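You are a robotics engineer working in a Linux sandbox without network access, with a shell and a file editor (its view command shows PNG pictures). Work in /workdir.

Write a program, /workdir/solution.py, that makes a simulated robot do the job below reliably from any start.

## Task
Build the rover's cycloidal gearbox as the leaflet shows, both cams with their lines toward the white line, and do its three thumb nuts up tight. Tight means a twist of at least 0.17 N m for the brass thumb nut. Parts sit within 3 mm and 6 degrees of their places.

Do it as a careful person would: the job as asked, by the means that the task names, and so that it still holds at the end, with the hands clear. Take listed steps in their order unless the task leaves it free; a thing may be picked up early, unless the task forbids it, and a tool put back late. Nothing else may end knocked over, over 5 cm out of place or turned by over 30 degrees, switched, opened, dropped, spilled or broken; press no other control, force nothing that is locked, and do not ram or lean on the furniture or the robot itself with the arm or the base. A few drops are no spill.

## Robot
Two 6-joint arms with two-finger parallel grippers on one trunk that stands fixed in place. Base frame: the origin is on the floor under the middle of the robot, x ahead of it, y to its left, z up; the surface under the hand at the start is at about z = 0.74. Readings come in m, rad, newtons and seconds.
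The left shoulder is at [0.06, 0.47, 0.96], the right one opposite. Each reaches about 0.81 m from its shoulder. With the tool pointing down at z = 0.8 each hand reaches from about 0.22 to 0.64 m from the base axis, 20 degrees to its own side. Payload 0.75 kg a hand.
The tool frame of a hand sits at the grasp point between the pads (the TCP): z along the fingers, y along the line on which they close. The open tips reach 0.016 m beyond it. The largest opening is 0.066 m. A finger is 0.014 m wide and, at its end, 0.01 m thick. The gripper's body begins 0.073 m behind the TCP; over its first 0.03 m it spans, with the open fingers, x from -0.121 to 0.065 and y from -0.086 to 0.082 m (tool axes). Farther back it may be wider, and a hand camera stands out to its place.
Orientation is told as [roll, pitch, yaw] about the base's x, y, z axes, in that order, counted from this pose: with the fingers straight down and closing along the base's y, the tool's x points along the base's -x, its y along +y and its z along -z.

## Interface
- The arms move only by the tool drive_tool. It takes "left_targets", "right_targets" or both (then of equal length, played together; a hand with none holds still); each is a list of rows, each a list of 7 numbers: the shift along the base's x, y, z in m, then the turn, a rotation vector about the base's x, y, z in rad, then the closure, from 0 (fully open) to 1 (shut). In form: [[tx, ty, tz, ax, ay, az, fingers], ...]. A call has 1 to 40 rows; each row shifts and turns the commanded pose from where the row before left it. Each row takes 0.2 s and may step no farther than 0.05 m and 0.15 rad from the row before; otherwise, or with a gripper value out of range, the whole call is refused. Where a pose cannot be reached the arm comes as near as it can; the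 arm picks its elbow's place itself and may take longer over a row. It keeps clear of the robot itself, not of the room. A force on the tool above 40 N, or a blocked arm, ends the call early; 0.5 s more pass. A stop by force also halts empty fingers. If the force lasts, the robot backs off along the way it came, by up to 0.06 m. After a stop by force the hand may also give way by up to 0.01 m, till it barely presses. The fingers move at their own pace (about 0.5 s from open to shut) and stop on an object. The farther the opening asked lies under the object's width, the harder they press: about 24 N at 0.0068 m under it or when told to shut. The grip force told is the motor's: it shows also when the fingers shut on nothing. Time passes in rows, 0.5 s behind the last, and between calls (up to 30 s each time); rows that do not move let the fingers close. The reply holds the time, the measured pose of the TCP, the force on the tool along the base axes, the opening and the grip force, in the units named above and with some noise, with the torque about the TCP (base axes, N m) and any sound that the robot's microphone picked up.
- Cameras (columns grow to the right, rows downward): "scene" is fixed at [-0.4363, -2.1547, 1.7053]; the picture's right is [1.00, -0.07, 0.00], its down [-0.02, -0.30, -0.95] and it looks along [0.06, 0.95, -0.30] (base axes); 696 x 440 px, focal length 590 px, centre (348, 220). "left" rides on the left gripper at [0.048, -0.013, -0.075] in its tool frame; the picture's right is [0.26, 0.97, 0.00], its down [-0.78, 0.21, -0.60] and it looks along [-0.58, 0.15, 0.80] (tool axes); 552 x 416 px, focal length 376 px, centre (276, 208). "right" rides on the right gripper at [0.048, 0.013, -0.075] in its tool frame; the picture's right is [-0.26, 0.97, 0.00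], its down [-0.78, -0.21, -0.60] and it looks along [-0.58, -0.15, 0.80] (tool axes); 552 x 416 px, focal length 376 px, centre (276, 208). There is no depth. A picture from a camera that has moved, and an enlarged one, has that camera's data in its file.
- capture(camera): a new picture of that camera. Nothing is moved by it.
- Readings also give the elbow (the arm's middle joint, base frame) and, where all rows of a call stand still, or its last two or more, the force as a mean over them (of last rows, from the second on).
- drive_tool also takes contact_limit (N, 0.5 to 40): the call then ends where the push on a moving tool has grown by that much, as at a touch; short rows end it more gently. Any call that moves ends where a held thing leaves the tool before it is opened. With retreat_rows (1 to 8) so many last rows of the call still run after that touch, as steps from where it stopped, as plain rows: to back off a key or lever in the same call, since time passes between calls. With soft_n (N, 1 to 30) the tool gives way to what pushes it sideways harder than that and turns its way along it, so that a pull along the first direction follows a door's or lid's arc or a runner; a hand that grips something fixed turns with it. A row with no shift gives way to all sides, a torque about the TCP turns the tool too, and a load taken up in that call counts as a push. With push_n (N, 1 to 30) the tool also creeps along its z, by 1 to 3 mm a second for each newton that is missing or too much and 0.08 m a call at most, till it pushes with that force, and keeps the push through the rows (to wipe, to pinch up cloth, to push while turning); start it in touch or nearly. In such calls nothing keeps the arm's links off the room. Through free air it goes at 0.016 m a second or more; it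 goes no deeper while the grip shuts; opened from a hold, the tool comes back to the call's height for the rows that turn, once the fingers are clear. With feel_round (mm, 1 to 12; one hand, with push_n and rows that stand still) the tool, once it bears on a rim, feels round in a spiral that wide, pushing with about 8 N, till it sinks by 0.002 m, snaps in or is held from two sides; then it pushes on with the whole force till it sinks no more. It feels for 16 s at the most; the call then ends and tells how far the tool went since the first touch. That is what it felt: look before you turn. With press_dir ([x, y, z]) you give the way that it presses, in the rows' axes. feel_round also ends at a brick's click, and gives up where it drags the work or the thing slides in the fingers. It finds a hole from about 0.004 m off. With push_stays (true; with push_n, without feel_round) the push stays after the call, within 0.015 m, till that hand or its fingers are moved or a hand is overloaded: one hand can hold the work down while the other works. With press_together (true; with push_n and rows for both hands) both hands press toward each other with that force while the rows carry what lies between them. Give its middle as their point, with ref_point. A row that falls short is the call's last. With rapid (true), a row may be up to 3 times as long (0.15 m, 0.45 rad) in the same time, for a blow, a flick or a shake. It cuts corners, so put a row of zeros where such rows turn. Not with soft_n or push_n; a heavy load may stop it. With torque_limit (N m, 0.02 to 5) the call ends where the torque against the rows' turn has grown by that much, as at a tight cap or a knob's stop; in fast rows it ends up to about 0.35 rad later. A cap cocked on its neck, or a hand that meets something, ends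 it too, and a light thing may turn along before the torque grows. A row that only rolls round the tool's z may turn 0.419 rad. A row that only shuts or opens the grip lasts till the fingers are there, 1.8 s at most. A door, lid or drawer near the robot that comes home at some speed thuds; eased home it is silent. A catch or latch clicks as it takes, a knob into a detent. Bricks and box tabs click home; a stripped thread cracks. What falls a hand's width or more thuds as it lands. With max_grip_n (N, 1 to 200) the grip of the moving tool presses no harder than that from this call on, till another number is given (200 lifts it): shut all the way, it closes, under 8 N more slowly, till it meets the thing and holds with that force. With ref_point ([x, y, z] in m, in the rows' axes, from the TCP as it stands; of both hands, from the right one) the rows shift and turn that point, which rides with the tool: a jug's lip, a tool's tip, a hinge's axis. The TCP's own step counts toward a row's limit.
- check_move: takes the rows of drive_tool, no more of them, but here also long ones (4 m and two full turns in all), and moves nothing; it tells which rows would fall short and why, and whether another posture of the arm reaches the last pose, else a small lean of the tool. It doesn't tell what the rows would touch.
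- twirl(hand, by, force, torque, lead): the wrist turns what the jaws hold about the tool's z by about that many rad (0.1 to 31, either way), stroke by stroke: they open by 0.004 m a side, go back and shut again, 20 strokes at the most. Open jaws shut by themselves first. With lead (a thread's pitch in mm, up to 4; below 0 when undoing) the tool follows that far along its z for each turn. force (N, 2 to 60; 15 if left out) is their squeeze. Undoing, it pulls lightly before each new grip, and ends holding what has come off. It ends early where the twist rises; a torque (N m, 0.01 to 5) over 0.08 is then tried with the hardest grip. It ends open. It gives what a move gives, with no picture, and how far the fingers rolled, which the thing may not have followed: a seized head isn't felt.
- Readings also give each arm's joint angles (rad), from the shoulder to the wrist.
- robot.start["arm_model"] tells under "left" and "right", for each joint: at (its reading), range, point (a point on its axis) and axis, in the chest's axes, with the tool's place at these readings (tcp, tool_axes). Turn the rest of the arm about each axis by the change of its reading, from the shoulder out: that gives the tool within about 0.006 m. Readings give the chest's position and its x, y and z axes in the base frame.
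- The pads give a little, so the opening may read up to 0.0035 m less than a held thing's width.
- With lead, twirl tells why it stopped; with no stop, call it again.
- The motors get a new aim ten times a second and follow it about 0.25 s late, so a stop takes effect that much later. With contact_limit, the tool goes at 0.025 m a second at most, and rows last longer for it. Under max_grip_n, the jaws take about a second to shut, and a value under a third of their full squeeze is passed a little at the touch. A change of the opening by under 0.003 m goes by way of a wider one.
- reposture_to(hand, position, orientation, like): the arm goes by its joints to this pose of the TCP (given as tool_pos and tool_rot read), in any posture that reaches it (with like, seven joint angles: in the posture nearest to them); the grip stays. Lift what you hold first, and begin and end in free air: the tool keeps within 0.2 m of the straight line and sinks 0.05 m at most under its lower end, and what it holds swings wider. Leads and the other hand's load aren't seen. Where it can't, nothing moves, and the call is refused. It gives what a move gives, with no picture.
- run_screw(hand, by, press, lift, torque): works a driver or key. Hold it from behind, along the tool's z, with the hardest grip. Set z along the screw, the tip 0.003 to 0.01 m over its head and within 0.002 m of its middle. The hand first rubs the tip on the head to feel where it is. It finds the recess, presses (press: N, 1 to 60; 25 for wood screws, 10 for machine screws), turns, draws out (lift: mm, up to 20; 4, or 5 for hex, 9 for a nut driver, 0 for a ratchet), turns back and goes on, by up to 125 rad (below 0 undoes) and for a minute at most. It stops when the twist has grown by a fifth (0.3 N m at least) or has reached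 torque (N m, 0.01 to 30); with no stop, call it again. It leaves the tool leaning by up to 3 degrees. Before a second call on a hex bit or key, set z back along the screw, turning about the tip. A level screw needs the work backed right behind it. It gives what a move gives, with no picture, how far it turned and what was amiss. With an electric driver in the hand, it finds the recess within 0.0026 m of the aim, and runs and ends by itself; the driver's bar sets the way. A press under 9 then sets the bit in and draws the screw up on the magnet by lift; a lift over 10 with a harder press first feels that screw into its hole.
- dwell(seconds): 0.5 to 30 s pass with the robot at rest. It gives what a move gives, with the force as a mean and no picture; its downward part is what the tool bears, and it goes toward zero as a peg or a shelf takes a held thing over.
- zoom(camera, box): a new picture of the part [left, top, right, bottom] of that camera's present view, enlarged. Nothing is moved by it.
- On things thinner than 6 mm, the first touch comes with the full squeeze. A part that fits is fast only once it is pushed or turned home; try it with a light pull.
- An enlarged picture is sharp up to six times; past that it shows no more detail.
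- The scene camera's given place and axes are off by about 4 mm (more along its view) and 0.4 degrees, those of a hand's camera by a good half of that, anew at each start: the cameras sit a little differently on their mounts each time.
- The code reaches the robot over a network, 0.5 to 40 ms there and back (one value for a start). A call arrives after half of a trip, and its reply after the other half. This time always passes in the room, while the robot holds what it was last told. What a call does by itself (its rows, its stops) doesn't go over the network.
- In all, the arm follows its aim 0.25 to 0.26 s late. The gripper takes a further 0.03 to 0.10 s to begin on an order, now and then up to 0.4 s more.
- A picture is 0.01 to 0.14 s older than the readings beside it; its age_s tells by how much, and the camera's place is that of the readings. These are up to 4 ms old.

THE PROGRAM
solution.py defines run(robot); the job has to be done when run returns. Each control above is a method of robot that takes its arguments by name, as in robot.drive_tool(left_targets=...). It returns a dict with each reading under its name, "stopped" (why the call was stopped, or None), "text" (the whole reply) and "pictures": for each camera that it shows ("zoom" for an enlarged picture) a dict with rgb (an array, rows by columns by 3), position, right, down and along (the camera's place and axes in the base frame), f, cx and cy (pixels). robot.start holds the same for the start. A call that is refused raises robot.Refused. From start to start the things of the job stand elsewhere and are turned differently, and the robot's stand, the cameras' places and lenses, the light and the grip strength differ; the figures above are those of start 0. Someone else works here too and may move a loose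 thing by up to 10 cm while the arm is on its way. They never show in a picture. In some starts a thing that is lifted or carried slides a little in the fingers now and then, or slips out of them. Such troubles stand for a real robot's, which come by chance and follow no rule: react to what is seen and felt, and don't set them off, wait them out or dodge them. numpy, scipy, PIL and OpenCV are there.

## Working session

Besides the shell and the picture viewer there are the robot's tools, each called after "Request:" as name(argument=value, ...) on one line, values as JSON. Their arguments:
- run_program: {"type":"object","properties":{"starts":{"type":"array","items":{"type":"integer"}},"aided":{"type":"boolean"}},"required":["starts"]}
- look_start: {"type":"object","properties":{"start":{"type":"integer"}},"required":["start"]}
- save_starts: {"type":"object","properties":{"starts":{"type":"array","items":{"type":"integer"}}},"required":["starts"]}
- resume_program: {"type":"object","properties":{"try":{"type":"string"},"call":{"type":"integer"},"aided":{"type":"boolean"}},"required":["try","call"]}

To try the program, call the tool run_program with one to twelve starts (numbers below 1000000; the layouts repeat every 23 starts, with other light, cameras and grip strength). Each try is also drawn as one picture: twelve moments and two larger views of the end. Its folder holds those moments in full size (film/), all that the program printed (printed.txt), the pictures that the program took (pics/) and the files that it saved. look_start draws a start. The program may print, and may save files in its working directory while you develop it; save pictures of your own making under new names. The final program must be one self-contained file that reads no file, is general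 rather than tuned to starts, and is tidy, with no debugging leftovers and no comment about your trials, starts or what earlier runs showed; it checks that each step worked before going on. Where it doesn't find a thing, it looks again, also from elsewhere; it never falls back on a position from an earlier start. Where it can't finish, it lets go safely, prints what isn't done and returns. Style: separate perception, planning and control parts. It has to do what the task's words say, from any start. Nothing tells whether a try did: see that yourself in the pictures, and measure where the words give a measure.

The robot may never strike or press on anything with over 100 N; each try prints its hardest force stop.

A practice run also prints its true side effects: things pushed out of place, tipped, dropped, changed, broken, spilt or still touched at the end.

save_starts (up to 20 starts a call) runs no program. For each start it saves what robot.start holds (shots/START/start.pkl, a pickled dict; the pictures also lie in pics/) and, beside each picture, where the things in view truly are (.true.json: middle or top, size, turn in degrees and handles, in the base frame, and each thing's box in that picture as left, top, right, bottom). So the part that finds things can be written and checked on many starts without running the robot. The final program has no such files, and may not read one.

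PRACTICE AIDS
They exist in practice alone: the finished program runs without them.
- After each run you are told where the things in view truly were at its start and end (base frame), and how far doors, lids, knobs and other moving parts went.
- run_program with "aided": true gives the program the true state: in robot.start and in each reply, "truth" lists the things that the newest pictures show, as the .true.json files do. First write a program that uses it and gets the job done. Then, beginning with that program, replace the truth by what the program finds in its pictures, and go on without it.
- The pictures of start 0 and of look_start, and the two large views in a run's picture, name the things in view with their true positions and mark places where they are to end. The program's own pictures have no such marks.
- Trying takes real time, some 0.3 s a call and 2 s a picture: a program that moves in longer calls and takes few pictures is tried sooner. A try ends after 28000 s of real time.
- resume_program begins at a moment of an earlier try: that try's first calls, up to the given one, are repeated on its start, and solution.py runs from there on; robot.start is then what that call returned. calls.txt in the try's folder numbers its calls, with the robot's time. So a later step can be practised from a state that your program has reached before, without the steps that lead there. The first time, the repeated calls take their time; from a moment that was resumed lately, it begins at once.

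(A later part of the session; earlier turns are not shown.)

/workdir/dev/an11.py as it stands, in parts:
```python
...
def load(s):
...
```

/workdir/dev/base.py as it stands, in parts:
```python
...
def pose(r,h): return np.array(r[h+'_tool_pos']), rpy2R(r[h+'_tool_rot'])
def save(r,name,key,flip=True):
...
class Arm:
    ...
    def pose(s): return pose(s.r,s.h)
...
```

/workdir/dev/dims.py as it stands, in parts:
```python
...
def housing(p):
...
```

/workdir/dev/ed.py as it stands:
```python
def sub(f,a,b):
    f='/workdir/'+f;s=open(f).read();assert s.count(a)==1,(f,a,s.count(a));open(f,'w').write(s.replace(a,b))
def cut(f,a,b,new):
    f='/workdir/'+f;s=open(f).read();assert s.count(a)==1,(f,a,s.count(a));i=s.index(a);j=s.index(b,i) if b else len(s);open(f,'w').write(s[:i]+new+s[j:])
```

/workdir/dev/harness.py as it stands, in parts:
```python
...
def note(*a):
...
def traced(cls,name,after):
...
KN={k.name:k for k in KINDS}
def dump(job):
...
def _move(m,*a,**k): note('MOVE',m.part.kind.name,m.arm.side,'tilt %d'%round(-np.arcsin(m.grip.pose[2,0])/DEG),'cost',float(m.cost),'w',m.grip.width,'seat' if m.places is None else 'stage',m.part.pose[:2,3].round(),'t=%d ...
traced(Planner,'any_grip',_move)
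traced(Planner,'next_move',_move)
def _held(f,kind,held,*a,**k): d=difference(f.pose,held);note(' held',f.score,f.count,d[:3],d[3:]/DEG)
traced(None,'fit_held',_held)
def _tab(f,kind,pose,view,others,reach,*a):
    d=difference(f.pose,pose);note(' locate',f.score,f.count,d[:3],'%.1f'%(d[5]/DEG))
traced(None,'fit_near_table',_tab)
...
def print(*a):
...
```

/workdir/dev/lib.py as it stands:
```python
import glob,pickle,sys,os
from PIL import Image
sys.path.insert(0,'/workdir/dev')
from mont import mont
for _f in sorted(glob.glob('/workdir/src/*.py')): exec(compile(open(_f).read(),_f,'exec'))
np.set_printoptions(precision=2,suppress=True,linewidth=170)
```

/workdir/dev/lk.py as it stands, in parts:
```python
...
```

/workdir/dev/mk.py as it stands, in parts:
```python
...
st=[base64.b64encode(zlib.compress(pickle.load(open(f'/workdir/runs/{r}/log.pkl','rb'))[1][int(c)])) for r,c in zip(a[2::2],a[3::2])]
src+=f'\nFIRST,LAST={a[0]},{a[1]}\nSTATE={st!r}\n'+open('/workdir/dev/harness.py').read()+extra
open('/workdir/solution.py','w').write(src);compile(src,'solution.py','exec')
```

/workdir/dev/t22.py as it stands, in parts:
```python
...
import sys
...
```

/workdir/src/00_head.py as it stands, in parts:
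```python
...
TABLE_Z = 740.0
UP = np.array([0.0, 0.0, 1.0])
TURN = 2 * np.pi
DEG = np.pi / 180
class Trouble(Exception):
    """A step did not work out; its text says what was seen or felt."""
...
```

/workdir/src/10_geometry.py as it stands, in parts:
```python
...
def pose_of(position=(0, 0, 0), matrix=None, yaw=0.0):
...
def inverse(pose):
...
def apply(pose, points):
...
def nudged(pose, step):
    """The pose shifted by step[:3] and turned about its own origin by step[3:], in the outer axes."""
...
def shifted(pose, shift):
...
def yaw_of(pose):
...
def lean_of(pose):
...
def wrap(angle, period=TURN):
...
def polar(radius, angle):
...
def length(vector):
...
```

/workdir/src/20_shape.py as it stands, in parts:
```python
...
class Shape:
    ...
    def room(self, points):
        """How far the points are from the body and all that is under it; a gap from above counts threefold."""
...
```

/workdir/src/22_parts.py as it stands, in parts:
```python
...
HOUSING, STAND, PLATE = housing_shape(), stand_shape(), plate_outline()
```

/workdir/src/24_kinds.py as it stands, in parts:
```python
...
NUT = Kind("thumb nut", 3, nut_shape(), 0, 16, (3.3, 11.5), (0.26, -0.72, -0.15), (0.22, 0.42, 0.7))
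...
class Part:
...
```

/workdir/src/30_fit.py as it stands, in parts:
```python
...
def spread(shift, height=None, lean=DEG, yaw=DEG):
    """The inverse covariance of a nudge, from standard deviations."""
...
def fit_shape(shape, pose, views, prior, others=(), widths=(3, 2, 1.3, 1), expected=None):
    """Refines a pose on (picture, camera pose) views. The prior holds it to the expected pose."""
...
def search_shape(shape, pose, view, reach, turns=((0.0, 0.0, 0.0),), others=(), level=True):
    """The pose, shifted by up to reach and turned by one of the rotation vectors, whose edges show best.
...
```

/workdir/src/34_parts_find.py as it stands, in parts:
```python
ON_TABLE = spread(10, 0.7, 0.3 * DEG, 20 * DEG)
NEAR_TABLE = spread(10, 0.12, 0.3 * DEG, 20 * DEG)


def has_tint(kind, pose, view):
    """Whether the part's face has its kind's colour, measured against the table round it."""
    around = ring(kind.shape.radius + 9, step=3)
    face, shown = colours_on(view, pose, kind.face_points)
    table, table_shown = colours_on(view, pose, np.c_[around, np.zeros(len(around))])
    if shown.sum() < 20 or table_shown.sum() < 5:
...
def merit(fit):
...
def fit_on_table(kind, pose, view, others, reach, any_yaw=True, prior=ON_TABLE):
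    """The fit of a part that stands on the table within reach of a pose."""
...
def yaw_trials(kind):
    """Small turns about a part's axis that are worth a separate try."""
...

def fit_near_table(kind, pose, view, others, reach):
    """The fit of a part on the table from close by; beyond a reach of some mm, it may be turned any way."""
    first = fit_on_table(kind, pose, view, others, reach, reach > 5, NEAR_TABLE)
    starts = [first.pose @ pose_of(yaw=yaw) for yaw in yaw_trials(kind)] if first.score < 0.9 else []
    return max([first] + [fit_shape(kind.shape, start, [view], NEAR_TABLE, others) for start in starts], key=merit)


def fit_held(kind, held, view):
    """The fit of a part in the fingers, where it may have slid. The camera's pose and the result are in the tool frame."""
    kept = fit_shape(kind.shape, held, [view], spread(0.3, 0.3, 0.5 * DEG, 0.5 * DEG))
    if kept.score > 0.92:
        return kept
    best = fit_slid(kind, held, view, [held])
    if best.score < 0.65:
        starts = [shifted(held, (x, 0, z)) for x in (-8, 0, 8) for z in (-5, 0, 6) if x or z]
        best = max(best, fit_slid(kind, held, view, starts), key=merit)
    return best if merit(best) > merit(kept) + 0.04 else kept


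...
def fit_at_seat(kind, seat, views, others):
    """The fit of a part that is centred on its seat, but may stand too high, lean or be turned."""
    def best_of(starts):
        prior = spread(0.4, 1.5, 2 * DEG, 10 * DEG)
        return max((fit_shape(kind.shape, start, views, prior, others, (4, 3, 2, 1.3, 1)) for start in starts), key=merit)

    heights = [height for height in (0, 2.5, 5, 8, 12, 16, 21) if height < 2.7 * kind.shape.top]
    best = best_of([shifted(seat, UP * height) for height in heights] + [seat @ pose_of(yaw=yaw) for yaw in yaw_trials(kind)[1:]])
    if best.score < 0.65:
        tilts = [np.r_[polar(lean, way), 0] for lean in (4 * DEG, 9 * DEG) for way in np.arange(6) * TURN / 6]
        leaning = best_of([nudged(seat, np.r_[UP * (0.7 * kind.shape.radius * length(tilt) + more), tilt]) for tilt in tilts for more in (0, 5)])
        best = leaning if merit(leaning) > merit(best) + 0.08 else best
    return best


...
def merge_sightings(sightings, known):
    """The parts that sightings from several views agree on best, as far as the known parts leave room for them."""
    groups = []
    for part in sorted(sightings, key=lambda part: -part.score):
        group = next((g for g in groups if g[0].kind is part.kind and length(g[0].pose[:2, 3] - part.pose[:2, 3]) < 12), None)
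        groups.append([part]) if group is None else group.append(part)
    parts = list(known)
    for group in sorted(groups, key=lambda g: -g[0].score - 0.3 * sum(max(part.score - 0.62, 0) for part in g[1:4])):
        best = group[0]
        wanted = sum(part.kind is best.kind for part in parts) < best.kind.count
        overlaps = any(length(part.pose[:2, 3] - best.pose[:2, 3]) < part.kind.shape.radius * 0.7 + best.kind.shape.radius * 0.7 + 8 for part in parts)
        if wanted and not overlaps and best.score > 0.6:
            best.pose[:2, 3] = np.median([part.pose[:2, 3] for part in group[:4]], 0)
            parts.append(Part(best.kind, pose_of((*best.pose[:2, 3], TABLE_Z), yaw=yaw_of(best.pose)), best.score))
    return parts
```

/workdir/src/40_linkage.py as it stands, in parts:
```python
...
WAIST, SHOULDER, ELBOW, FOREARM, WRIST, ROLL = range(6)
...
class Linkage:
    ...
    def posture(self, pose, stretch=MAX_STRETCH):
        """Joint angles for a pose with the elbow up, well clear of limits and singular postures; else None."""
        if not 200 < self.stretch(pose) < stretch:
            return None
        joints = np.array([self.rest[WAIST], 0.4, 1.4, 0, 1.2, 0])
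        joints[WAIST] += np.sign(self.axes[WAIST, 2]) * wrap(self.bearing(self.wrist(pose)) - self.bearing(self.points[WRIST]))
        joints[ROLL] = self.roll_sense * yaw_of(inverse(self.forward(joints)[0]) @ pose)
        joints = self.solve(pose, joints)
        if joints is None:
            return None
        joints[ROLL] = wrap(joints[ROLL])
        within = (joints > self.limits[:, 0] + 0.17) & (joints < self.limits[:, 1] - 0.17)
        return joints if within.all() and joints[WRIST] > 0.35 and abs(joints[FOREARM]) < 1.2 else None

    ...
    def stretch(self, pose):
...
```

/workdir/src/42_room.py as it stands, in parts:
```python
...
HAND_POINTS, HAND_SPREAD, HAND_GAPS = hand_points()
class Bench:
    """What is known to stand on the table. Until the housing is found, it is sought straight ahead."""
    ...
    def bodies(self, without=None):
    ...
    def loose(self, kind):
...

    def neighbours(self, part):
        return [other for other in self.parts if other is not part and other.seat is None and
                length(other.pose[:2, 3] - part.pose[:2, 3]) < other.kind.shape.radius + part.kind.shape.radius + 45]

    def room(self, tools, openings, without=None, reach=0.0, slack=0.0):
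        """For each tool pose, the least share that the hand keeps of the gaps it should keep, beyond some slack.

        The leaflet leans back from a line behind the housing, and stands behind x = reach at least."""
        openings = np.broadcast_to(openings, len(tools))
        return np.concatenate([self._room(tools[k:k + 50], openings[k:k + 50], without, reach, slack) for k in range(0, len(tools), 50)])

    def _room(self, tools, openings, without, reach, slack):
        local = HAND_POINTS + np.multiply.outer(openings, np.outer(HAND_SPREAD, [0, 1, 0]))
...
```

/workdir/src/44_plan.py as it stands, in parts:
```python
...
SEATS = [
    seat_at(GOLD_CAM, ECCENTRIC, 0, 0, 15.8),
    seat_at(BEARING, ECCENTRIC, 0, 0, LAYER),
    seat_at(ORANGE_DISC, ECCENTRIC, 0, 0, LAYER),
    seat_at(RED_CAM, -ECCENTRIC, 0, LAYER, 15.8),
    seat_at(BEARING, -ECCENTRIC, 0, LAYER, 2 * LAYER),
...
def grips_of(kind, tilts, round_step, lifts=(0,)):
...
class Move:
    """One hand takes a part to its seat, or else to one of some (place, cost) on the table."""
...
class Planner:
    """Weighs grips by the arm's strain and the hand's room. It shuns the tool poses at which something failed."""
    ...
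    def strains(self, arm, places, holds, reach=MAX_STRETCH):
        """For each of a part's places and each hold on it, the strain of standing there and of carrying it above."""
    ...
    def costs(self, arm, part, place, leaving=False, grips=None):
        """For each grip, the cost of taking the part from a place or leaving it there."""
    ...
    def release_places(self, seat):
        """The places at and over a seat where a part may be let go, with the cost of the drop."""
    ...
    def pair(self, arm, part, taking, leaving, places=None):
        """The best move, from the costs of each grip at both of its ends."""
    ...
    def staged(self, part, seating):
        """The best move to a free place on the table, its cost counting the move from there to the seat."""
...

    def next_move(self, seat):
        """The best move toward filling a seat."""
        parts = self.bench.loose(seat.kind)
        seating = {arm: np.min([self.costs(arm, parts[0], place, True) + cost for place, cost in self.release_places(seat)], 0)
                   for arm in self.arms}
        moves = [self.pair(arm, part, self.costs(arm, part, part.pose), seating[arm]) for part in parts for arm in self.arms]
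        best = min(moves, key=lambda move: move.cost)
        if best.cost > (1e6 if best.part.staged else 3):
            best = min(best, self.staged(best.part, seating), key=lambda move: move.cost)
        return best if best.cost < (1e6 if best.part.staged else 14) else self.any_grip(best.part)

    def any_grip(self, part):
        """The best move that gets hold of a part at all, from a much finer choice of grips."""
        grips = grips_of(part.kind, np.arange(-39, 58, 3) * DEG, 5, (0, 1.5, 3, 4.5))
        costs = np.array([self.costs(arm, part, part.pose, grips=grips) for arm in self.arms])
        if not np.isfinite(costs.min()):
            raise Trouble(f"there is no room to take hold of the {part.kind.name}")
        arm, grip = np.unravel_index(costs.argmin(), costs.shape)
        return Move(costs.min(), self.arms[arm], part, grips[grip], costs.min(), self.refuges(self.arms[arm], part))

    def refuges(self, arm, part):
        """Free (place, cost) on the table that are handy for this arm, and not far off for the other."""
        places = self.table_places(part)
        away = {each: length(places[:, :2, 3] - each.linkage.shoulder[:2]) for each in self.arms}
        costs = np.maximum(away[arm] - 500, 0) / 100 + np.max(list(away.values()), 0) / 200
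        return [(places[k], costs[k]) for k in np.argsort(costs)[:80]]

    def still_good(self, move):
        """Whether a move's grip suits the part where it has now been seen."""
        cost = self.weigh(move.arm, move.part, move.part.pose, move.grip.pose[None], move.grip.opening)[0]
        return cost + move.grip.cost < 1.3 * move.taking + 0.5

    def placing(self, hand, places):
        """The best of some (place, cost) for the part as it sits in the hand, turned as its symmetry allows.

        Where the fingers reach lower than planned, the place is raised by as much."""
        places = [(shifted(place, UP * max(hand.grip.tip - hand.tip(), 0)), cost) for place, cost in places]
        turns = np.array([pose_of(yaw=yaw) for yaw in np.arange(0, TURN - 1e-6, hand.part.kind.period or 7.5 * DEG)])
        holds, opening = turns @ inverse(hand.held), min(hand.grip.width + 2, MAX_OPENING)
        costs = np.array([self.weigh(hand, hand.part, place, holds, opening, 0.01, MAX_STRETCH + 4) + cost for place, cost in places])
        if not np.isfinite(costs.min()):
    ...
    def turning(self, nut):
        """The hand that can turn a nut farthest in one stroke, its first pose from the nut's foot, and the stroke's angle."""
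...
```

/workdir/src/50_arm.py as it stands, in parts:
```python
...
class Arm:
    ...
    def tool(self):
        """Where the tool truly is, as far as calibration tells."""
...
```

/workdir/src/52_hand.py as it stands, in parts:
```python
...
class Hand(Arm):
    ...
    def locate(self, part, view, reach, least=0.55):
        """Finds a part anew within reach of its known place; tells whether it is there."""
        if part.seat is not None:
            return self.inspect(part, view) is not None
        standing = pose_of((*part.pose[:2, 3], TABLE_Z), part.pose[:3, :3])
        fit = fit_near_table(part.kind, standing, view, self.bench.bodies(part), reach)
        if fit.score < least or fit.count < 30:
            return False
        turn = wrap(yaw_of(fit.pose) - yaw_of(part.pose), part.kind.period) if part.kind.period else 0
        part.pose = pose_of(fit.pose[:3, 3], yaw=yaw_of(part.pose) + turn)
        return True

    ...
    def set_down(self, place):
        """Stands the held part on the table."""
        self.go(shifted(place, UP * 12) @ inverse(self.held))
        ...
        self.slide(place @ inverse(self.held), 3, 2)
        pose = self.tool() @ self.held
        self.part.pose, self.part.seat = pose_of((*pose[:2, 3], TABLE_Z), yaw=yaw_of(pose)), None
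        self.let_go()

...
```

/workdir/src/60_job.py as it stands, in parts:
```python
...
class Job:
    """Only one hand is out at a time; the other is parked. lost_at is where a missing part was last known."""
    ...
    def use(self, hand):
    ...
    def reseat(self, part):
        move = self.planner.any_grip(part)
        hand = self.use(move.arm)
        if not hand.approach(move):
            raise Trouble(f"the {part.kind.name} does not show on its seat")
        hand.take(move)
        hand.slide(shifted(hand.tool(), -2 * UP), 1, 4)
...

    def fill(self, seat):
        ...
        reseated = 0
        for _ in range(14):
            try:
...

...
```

```bash
cd /workdir/dev; cat > t24.py <<'E'
from t22 import *
import os
from PIL import ImageDraw
LAY={}
for s in range(12):
    for r in ('038','033'):
        f=f'/workdir/runs/{r}_start{s}/log.pkl'
        if os.path.exists(f):
            L,st=pickle.load(open(f,'rb'))
            if st:
                S=pickle.loads(st[min(st)])
                if S['n']==0: LAY[s]=S;break
pickle.dump(LAY,open('lays.pkl','wb'))
o=Image.new('RGB',(1300,700),'white');dr=ImageDraw.Draw(o)
col={'ball bearing':'gray','orange disc':'orange','red cam':'red','gold cam':'gold','blue disc':'blue','roller':'black','output hub':'purple','cover':'green','thumb nut':'brown'}
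for s,S in LAY.items():
    H=S['housing'];print(s,H[:2,3].round(),round(yaw_of(H)/DEG),len(S['parts']),'x',[round(f(d['pose'][0,3] for n,k,d in S['parts'])) for f in(min,max)],'y',[round(f(d['pose'][1,3] for n,k,d in S['parts'])) for f in(min,max)])
    for n,k,d in S['parts']:
        x,y=d['pose'][:2,3]-H[:2,3];r=KN[n].shape.radius*1.4;c=(650-y*1.4,350-x*1.4);dr.ellipse([c[0]-r,c[1]-r,c[0]+r,c[1]+r],outline=col[n],width=2);dr.text(c,str(s),fill=col[n])
dr.ellipse([650-97,350-97,650+97,350+97],outline='cyan')
o.save('/workdir/pics/a.png')
E
python t24.py
```

```text
Traceback (most recent call last):
  File "/workdir/dev/t24.py", line 12, in <module>
    if S['n']==0: LAY[s]=S;break
       ~^^^^^
KeyError: 'n'
```

View /workdir/pics/a.png

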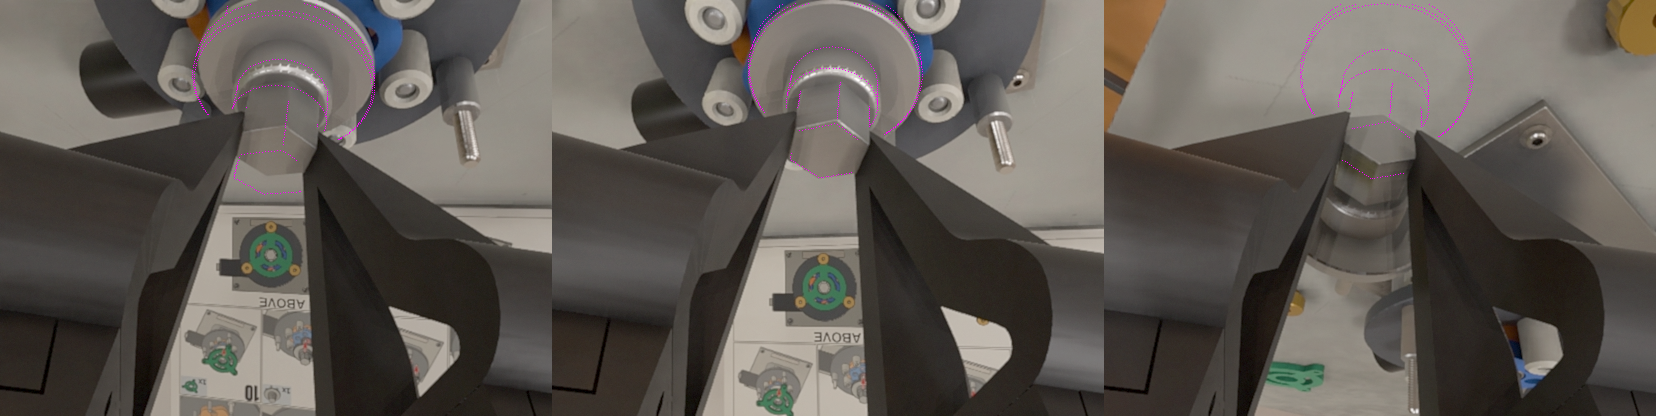

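```bash
cd /workdir/dev; sed -i "s/if S\['n'\]==0:/if all(k is None for n,k,d in S['parts']):/" t24.py; python t24.py
```

```text
0 [450. -45.] -89 18 x [287, 646] y [-423, 373]
1 [501.  -5.] -90 18 x [321, 644] y [-392, 308]
2 [398. -94.] -89 18 x [252, 528] y [-354, 342]
3 [ 499. -106.] -91 18 x [323, 672] y [-415, 259]
4 [445.   1.] -90 18 x [300, 644] y [-360, 453]
5 [453.  -6.] -91 18 x [285, 611] y [-290, 420]
6 [400.   1.] -90 18 x [236, 542] y [-311, 364]
7 [401. -98.] -90 18 x [249, 541] y [-446, 316]
8 [452. -52.] -90 18 x [295, 591] y [-404, 358]
9 [498.  51.] -90 18 x [347, 605] y [-290, 471]
10 [497.   4.] -90 18 x [352, 669] y [-359, 396]
11 [450.  50.] -90 18 x [296, 586] y [-228, 486]
```

View /workdir/pics/a.png

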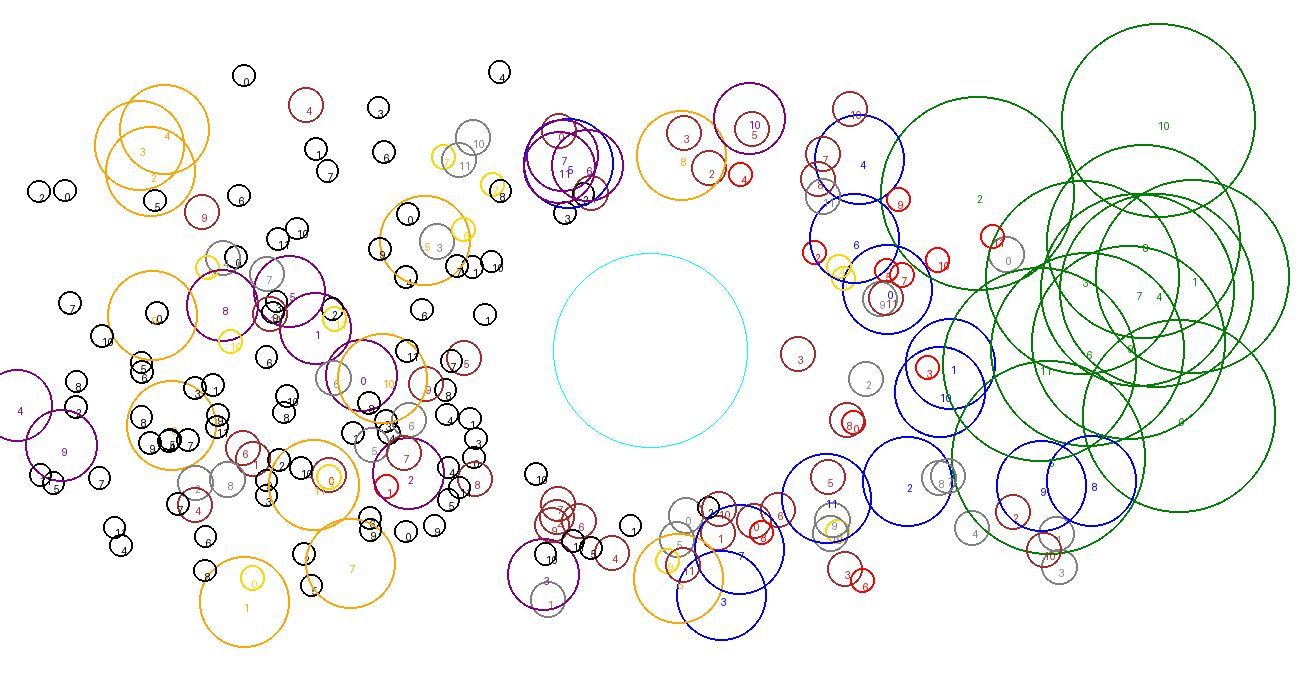

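```bash
cd /workdir/dev; cat > t25.py <<'E'
from lk import *
LAY=pickle.load(open('lays.pkl','rb'))
def job_of(S):
    class R: start=S['start']
    job=Job(R())
    for h,d in zip(job.hands,S['hands']): vars(h).update(d)
    job.bench.housing=S['housing'];job.bench.parts=[Part(KN[n],**d) for n,k,d in S['parts']]
    return job
if __name__=='__main__':
    rel=[(KN[n],d['pose'][:2,3]-S['housing'][:2,3],yaw_of(d['pose'])) for S in LAY.values() for n,k,d in S['parts']]
    rel=[r for r in rel if r[1][0]>50 and abs(r[1][1])<200];print(len(rel))
    for s in map(int,sys.argv[1:]):
        job=job_of(LAY[s]);H=job.bench.housing;out=[]
        for kind,xy,yaw in rel:
            p=Part(kind,pose_of((*(H[:2,3]+xy),740),yaw=yaw));c=[]
            if p.pose[0,3]>675: continue
            for stack in(1,0):
                n=max(k for k,x in enumerate(SEATS) if x.kind is kind)*stack
                job.bench.parts=[p]+[Part(x.kind,H@x.pose,seat=x) for x in SEATS[:n]]
                c.append(min(job.planner.costs(a,p,p.pose).min() for a in job.hands))
                if c[-1]>10:
                    try: c[-1]=job.planner.any_grip(p).cost
                    except Trouble: c[-1]=np.inf
                if c[-1]<10: break
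            if c[0]>10: out.append('%s(%d,%d) %.0f/%.0f'%(kind.name[:3],*xy,*c))
        print(s,H[:2,3].round(),'; '.join(out),flush=True)
E
time (python t25.py 3 9 1 0 & python t25.py 10 11 7 4; wait)
```

```text
43
10 [497.   4.] thu(130,-42) inf/8; thu(154,-24) inf/inf; ora(138,-22) inf/inf
11 [450.  50.] ora(138,-22) inf/inf
43
3 [ 499. -106.] thu(156,65) inf/inf; thu(112,42) inf/5; gol(118,112) inf/inf; rol(111,47) inf/6; rol(97,60) inf/13; blu(133,58) inf/inf; out(132,44) inf/8; bal(151,126) inf/inf; bal(135,136) inf/inf
7 [401. -98.] 
4 [445.   1.] 
9 [498.  51.] red(69,-117) inf/inf; thu(130,-42) inf/inf; thu(154,-24) inf/inf; red(125,-64) inf/inf; thu(157,-72) inf/inf; ora(138,-22) inf/inf; out(165,-70) inf/inf
1 [501.  -5.] thu(130,-42) inf/7; thu(154,-24) inf/inf; ora(138,-22) inf/inf
0 [450. -45.] 
real	0m45.533s
user	0m51.998s
sys	0m15.420s
```

```bash
cd /workdir/dev; cat > /tmp/e.py <<'E'
import sys;sys.path.insert(0,'/workdir/dev')
from ed import *
cut('src/34_parts_find.py','def fit_near_table','def fit_held','''def propped(kind, pose, angles):
    """The pose leaning every way by each of these angles, with the part's rim down where it was."""
    tilts = [np.r_[polar(angle * DEG, way), 0] for angle in angles for way in np.arange(6) * TURN / 6]
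    return [nudged(pose, np.r_[UP * 0.8 * kind.shape.radius * np.sin(length(tilt)), tilt]) for tilt in tilts]


def fit_near_table(kind, pose, view, others, reach):
    """The fit of a part on the table from close by. It may lean on something, and beyond a reach of some mm be turned any way."""
    first = fit_on_table(kind, standing(pose), view, others, reach, reach > 5, NEAR_TABLE)
    starts = [first.pose @ pose_of(yaw=yaw) for yaw in yaw_trials(kind)] if first.score < 0.9 else []
    best = max([first] + [fit_shape(kind.shape, start, [view], NEAR_TABLE, others) for start in starts], key=merit)
    if best.score < 0.75 and best.count > 150:
        starts = [search_shape(kind.shape, start, view, 6, others=others) for start in [pose, *propped(kind, best.pose, (7, 15))]]
        starts = [start for start, _ in sorted(starts, key=lambda each: -each[1])[:4]]
        leaning = max((fit_shape(kind.shape, start, [view], LEANING, others, (4, 3, 2, 1.3, 1)) for start in starts), key=merit)
        best = leaning if leaning.score > 0.7 and merit(leaning) > merit(best) + 0.15 else best
    return best


''')
sub('src/34_parts_find.py','''NEAR_TABLE = spread(10, 0.12, 0.3 * DEG, 20 * DEG)

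''','''NEAR_TABLE = spread(10, 0.12, 0.3 * DEG, 20 * DEG)
LEANING = spread(10, 3, 6 * DEG, 20 * DEG)


def standing(pose):
    return pose_of((*pose[:2, 3], TABLE_Z), yaw=yaw_of(pose))

''')
sub('src/34_parts_find.py','''        tilts = [np.r_[polar(lean, way), 0] for lean in (4 * DEG, 9 * DEG) for way in np.arange(6) * TURN / 6]
        leaning = best_of([nudged(seat, np.r_[UP * (0.7 * kind.shape.radius * length(tilt) + more), tilt]) for tilt in tilts for more in (0, 5)])
''','''        leaning = best_of([shifted(start, UP * more) for start in propped(kind, seat, (4, 9)) for more in (0, 5)])
''')
sub('src/34_parts_find.py','Part(best.kind, pose_of((*best.pose[:2, 3], TABLE_Z), yaw=yaw_of(best.pose)), best.score)','Part(best.kind, standing(best.pose), best.score)')
sub('src/52_hand.py','''        standing = pose_of((*part.pose[:2, 3], TABLE_Z), part.pose[:3, :3])
        fit = fit_near_table(part.kind, standing, view, self.bench.bodies(part), reach)
''','''        fit = fit_near_table(part.kind, part.pose, view, self.bench.bodies(part), reach)
''')
sub('src/52_hand.py','''        turn = wrap(yaw_of(fit.pose) - yaw_of(part.pose), part.kind.period) if part.kind.period else 0
        part.pose = pose_of(fit.pose[:3, 3], yaw=yaw_of(part.pose) + turn)
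''','''        turn = yaw_of(fit.pose) - yaw_of(part.pose)
        pose = fit.pose @ pose_of(yaw=(wrap(turn, part.kind.period) if part.kind.period else 0) - turn)
        part.pose = pose if lean_of(pose) > 2 * DEG else pose_of(pose[:3, 3], yaw=yaw_of(pose))
''')
sub('src/52_hand.py','''        pose = self.tool() @ self.held
        self.part.pose, self.part.seat = pose_of((*pose[:2, 3], TABLE_Z), yaw=yaw_of(pose)), None
''','''        self.part.pose, self.part.seat = standing(self.tool() @ self.held), None
''')
sub('src/42_room.py','''    def neighbours(self, part):
        return [other for other in self.parts if other is not part and other.seat is None and
                length(other.pose[:2, 3] - part.pose[:2, 3]) < other.kind.shape.radius + part.kind.shape.radius + 45]
''','''    def neighbours(self, part):
        """The loose parts round a part, the nearest first."""
        gaps = {other: length(other.pose[:2, 3] - part.pose[:2, 3]) - other.kind.shape.radius - part.kind.shape.radius
                for other in self.parts if other is not part and other.seat is None}
        return sorted((other for other in gaps if gaps[other] < 45), key=gaps.get)

    def built(self, part, seats):
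        """The bench as it will be with these seats filled and only one part left loose."""
        later = Bench()
        later.housing, later.parts = self.housing, [part] + [Part(seat.kind, self.housing @ seat.pose, seat=seat) for seat in seats]
        return later
''')
cut('src/44_plan.py','    def next_move(self','    def refuges','''    def next_move(self, seat):
        """The best move toward filling a seat. Parts that the growing gearbox would hem in are moved away first."""
        for part in self.bench.parts:
            move = self.rescue(part) if part.seat is None and part.kind is not seat.kind and self.gets_hemmed_in(part) else None
            if move:
                return move
        parts = self.bench.loose(seat.kind)
        seating = {arm: np.min([self.costs(arm, parts[0], place, True) + cost for place, cost in self.release_places(seat)], 0)
                   for arm in self.arms}
        moves = [self.pair(arm, part, self.costs(arm, part, part.pose), seating[arm]) for part in parts for arm in self.arms]
        best = min(moves, key=lambda move: move.cost)
        if best.cost > (1e6 if best.part.staged else 3):
            best = min(best, self.staged(best.part, seating), key=lambda move: move.cost)
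        move = best if best.cost < (1e6 if best.part.staged else 14) else self.rescue(best.part)
        if move is None:
            raise Trouble(f"there is no room to take hold of the {seat.kind.name}")
        return move

    def gets_hemmed_in(self, part):
        """Whether the part will be much harder to take by its turn than beside the gearbox as it is."""
        if part.staged or not 0 < part.pose[0, 3] - self.bench.housing[0, 3] or abs(part.pose[1, 3] - self.bench.housing[1, 3]) > 200:
            return False
        turn = max(number for number, seat in enumerate(SEATS) if seat.kind is part.kind)
        now, later = (Planner(self.arms, self.bench.built(part, seats)) for seats in (filter(self.bench.part_at, SEATS), SEATS[:turn]))
        if min(later.costs(arm, part, part.pose).min() for arm in self.arms) < 8:
            return False
        return later.any_grip(part).cost > now.any_grip(part).cost + 2

    def rescue(self, part):
        """A move that gets hold of a part at all, or else of a neighbour that may be in the way; or None."""
        moves = (self.any_grip(each) for each in [part, *self.bench.neighbours(part)])
        return next((move for move in moves if np.isfinite(move.cost)), None)

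    def any_grip(self, part):
        """The best move of a part to a free place, from a much finer choice of grips."""
        grips = grips_of(part.kind, np.arange(-39, 58, 3) * DEG, 5, (0, 1.5, 3, 4.5))
        costs = np.array([self.costs(arm, part, part.pose, grips=grips) for arm in self.arms])
        arm, grip = np.unravel_index(costs.argmin(), costs.shape)
        return Move(costs.min(), self.arms[arm], part, grips[grip], costs.min(), self.refuges(self.arms[arm], part))

''')
sub('src/60_job.py','''        move = self.planner.any_grip(part)
        hand = self.use(move.arm)
''','''        move = self.planner.any_grip(part)
        if not np.isfinite(move.cost):
            raise Trouble(f"the {part.kind.name} does not sit right, and there is no room to take hold of it")
        hand = self.use(move.arm)
''')
sub('src/60_job.py','for _ in range(14):','for _ in range(20):')
sub('dev/harness.py',"traced(Planner,'any_grip',_move)\n","")
sub('dev/harness.py',"traced(Planner,'next_move',_move)\n","traced(Planner,'next_move',_move)\ntraced(Job,'reseat',lambda o,j,p:note('MOVE reseat',p.kind.name))\n")
sub('dev/harness.py',"d[:3],'%.1f'%(d[5]/DEG))","d[:3],'%.1f'%(d[5]/DEG),'LEAN %.0f'%(lean_of(f.pose)/DEG) if lean_of(f.pose)>2*DEG else '')")
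E
python /tmp/e.py; cat > t9.py <<'E'
from t25 import *
import time
for s in map(int,sys.argv[1:]):
    job=job_of(LAY[s]);b=job.bench;H=b.housing;pl=job.planner;t0=time.time();txt=''
    for seat in SEATS:
        txt+=' '+seat.kind.name[:2]
        for k in range(5):
            try: m=pl.next_move(seat)
            except Trouble as e: txt+='!!';m=None;break
            tilt=np.arcsin(m.grip.pose[2,0])/DEG
            if m.cost>3 or m.places: txt+='%s%s%s%d/%.0f'%('>' if k else ':',m.part.kind.name[:3].upper() if m.part.kind is not seat.kind else '',m.arm.side[0],round(-tilt),m.cost)
            m.arm.part,m.arm.grip,m.arm.held=m.part,m.grip,inverse(m.grip.pose);m.arm.tip=lambda:m.grip.tip;assert pl.still_good(m)
            m.part.pose=pl.placing(m.arm,pl.release_places(seat) if m.places is None else m.places);m.part.staged=True
            if m.places is None: break
        p=m.part if m else b.loose(seat.kind)[0];p.pose=H@seat.pose;p.seat=seat
        if seat.thread:
            a,f,sp=pl.turning(p);txt+='[%s%d:%d]'%(a.side[0],round(np.arccos(-f[2,2])/DEG),round(sp/DEG))
    print(s,np.round(H[:2,3],-1),'%.0fs'%(time.time()-t0),txt,flush=True)
E
(python t9.py 3 9 1 0 2 5 & python t9.py 10 11 7 4 6 8; wait)
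```

```text
10 [500.   0.] 26s  go ba or:l18/6>r18/4 re:r0/3 ba bl ro ro ro ro ro ro ro ou:r48/5 co th[r30:112] th:r30/4[l24:112] th[l18:135]
11 [450.  50.] 18s  go ba or re:r0/2 ba bl ro ro ro ro ro ro ro ou co th[l30:112] th[l0:307] th[l0:315]
3 [ 500. -110.] 49s  go:ROLr30/13>l0/2 ba or:l12/4 re ba:l24/3 bl ro ro ro:l0/2 ro:l0/2 ro:l0/3 ro:l0/2 ro:l42/4 ou co th[r0:307] th:r30/3[r36:127] th!![r0:315]
9 [500.  50.] 21s  go ba or re:r18/3 ba bl:r0/3 ro ro ro ro ro ro ro ou co:r0/3 th[l36:90] th[l12:135] th[l0:307]
7 [ 400. -100.] 38s  go:l18/2 ba or:l0/3 re ba bl ro ro ro ro:l0/2 ro ro:l0/2 ro:l0/2 ou co th[r0:307] th[r0:307] th[r0:315]
1 [500.  -0.] 22s  go:THUl39/5>r-10/3 ba or:l24/6>r18/3 re ba bl ro ro ro ro:l24/3 ro ro ro ou co th[r36:127] th[l30:112] th[r12:112]
4 [450.   0.] 13s  go ba or re:r24/3 ba bl ro ro ro ro ro ro ro ou co th[r6:120] th[l12:150] th[l0:315]
6 [400.   0.] 16s  go ba or re ba bl ro ro ro ro ro ro ro ou co th[r0:307] th[l0:307] th[l0:315]
0 [450. -50.] 19s  go ba or:l36/4 re ba bl ro ro ro ro ro ro ro ou co th[r0:307] th[l24:105] th:l36/4[r0:315]
8 [450. -50.] 26s  go ba or:r-30/3 re ba bl ro ro:l0/3 ro ro:l24/3 ro ro:l0/2 ro ou co th[r0:307] th[l30:112] th[r0:315]
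2 [400. -90.] 33s  go:l18/3 ba or:l0/4 re ba bl ro ro ro ro:l0/2 ro ro:l0/2 ro:l0/2 ou co th[r0:307] th[r0:307] th[r0:315]
5 [450. -10.] 16s  go ba or:l6/4 re ba bl:l30/4 ro ro ro ro ro ro ro ou co th[r12:142] th[l12:120] th[r0:315]
```

```bash
cd /workdir/dev; cat > t23.py <<'E'
from t25 import *
job=job_of(LAY[3]);b=job.bench
part=max(b.loose(NUT),key=lambda p:p.pose[0,3]);print(part.pose[:3,3],[h.offsets for h in job.hands])
grips=grips_of(NUT,np.arange(-66,72,3)*DEG,5,(0,1.5,3,4.5))
holds=np.array([g.pose for g in grips])
a=job.hands[1]
for lim in (0,0.1):
    a.linkage.limits[1,1]+=lim
    s=job.planner.strains(a,part.pose,holds);ok=np.isfinite(s)
    print(a.side,ok.sum())
    if ok.any():
        r=job.bench.room(part.pose@holds[ok],34,part,part.pose[0,3]+20)
        for k in np.argsort(-r)[:5]:
            g=grips[np.nonzero(ok)[0][k]];T=part.pose@g.pose;print('  room %.2f strain %.1f tilt %d head %d tip %.1f'%(r[k],s[ok][k],-np.arcsin(g.pose[2,0])/DEG,np.arctan2(T[1,1],T[0,1])/DEG-90,g.tip),a.linkage.posture(T,600),a.linkage.stretch(T).round())
            P=apply(T,HAND_POINTS+np.outer(HAND_SPREAD*34,[0,1,0]))-np.outer((HAND_GAPS-1.2)/3,UP)
            for nm,sh in(('H',HOUSING),('S',STAND)):
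                q=sh.room(apply(inverse(b.housing),P))/HAND_GAPS;print('     ',nm,q.min().round(2),HAND_POINTS[q.argmin()],apply(inverse(b.housing),P[q.argmin()]))
E
python t23.py
```

```text
[ 653.46 -129.87  740.  ] [array([-0.01, -0.01,  0.  ,  0.05, -0.03,  0.05]), array([-0.01,  0.  , -0.  , -0.01,  0.04, -0.03])]
right 586
  room 5.23 strain 1.4 tilt 26 head 39 tip 10.5 None 592.0
      H 4.49 [ 62.  26. -70.] [60.61 68.96  4.56]
      S 8.86 [ 62.  26. -70.] [60.61 68.96  4.56]
  room 4.77 strain 1.3 tilt 26 head 39 tip 9.0 None 591.0
      H 4.15 [ 62.  26. -70.] [60.98 68.52  3.06]
      S 8.17 [ 62.  26. -70.] [60.98 68.52  3.06]
  room 4.60 strain 0.6 tilt 29 head 44 tip 10.5 None 585.0
      H 4.6 [ 19.  77. -73.] [ 8.09 60.33 23.98]
      S 6.89 [ 62.  26. -70.] [69.41 71.18 -0.12]
  room 4.39 strain 0.5 tilt 29 head 44 tip 9.0 None 584.0
      H 4.39 [ 19.  77. -73.] [ 8.51 59.91 22.48]
      S 6.26 [ 62.  26. -70.] [69.83 70.76 -1.62]
  room 4.39 strain 1.3 tilt 26 head 39 tip 7.5 None 591.0
      H 3.94 [ 62.  26. -70.] [61.29 68.15  1.56]
      S 7.41 [ 62.  26. -70.] [61.29 68.15  1.56]
right 662
  room 5.23 strain 1.4 tilt 26 head 39 tip 10.5 None 592.0
      H 4.49 [ 62.  26. -70.] [60.61 68.96  4.56]
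      S 8.86 [ 62.  26. -70.] [60.61 68.96  4.56]
  room 4.77 strain 1.3 tilt 26 head 39 tip 9.0 None 591.0
      H 4.15 [ 62.  26. -70.] [60.98 68.52  3.06]
      S 8.17 [ 62.  26. -70.] [60.98 68.52  3.06]
  room 4.60 strain 0.6 tilt 29 head 44 tip 10.5 [ 0.48  1.15  0.73  0.21  0.78 -0.41] 585.0
      H 4.6 [ 19.  77. -73.] [ 8.09 60.33 23.98]
      S 6.89 [ 62.  26. -70.] [69.41 71.18 -0.12]
  room 4.39 strain 0.5 tilt 29 head 44 tip 9.0 [ 0.48  1.14  0.73  0.21  0.77 -0.42] 584.0
      H 4.39 [ 19.  77. -73.] [ 8.51 59.91 22.48]
      S 6.26 [ 62.  26. -70.] [69.83 70.76 -1.62]
  room 4.39 strain 1.3 tilt 26 head 39 tip 7.5 None 591.0
      H 3.94 [ 62.  26. -70.] [61.29 68.15  1.56]
      S 7.41 [ 62.  26. -70.] [61.29 68.15  1.56]
```

```bash
cd /workdir/dev; cat > /tmp/e.py <<'E'
import sys;sys.path.insert(0,'/workdir/dev')
from ed import *
sub('src/40_linkage.py','''        within = (joints > self.limits[:, 0] + 0.17) & (joints < self.limits[:, 1] - 0.17)
''','''        within = (joints > self.limits[:, 0] + 0.17) & (joints < self.limits[:, 1] - 0.17 * (np.arange(6) != SHOULDER))
''')
E
python /tmp/e.py; cat > t23.py <<'E'
from t25 import *
job=job_of(LAY[3]);b=job.bench;H=b.housing
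for part in b.loose(NUT):
    for n in (0,15,17):
        pl=Planner(job.hands,b.built(part,SEATS[:n]));m=pl.any_grip(part);print(part.pose[:2,3],n,m.cost,job.planner.gets_hemmed_in(part))
E
python t23.py
```

```text
[ 653.46 -129.87] 0 1.509936874547998 False
[ 653.46 -129.87] 15 1.6450277251162924 False
[ 653.46 -129.87] 17 1.6450277251162924 False
[ 342.47 -245.12] 0 0.0044444521161695946 False
[ 342.47 -245.12] 15 0.0044444521161695946 False
[ 342.47 -245.12] 17 0.0044444521161695946 False
[ 496.07 -211.78] 0 inf False
[ 496.07 -211.78] 15 inf False
[ 496.07 -211.78] 17 inf False
```

```bash
cd /workdir; python dev/mk.py 0 18; df -h /workdir | tail -1; free -m | head -2
```

```text
/dev/vda        252G  1.6G   80G   2% /
               total        used        free      shared  buff/cache   available
Mem:            3991         288        3719          13         199        3703
```

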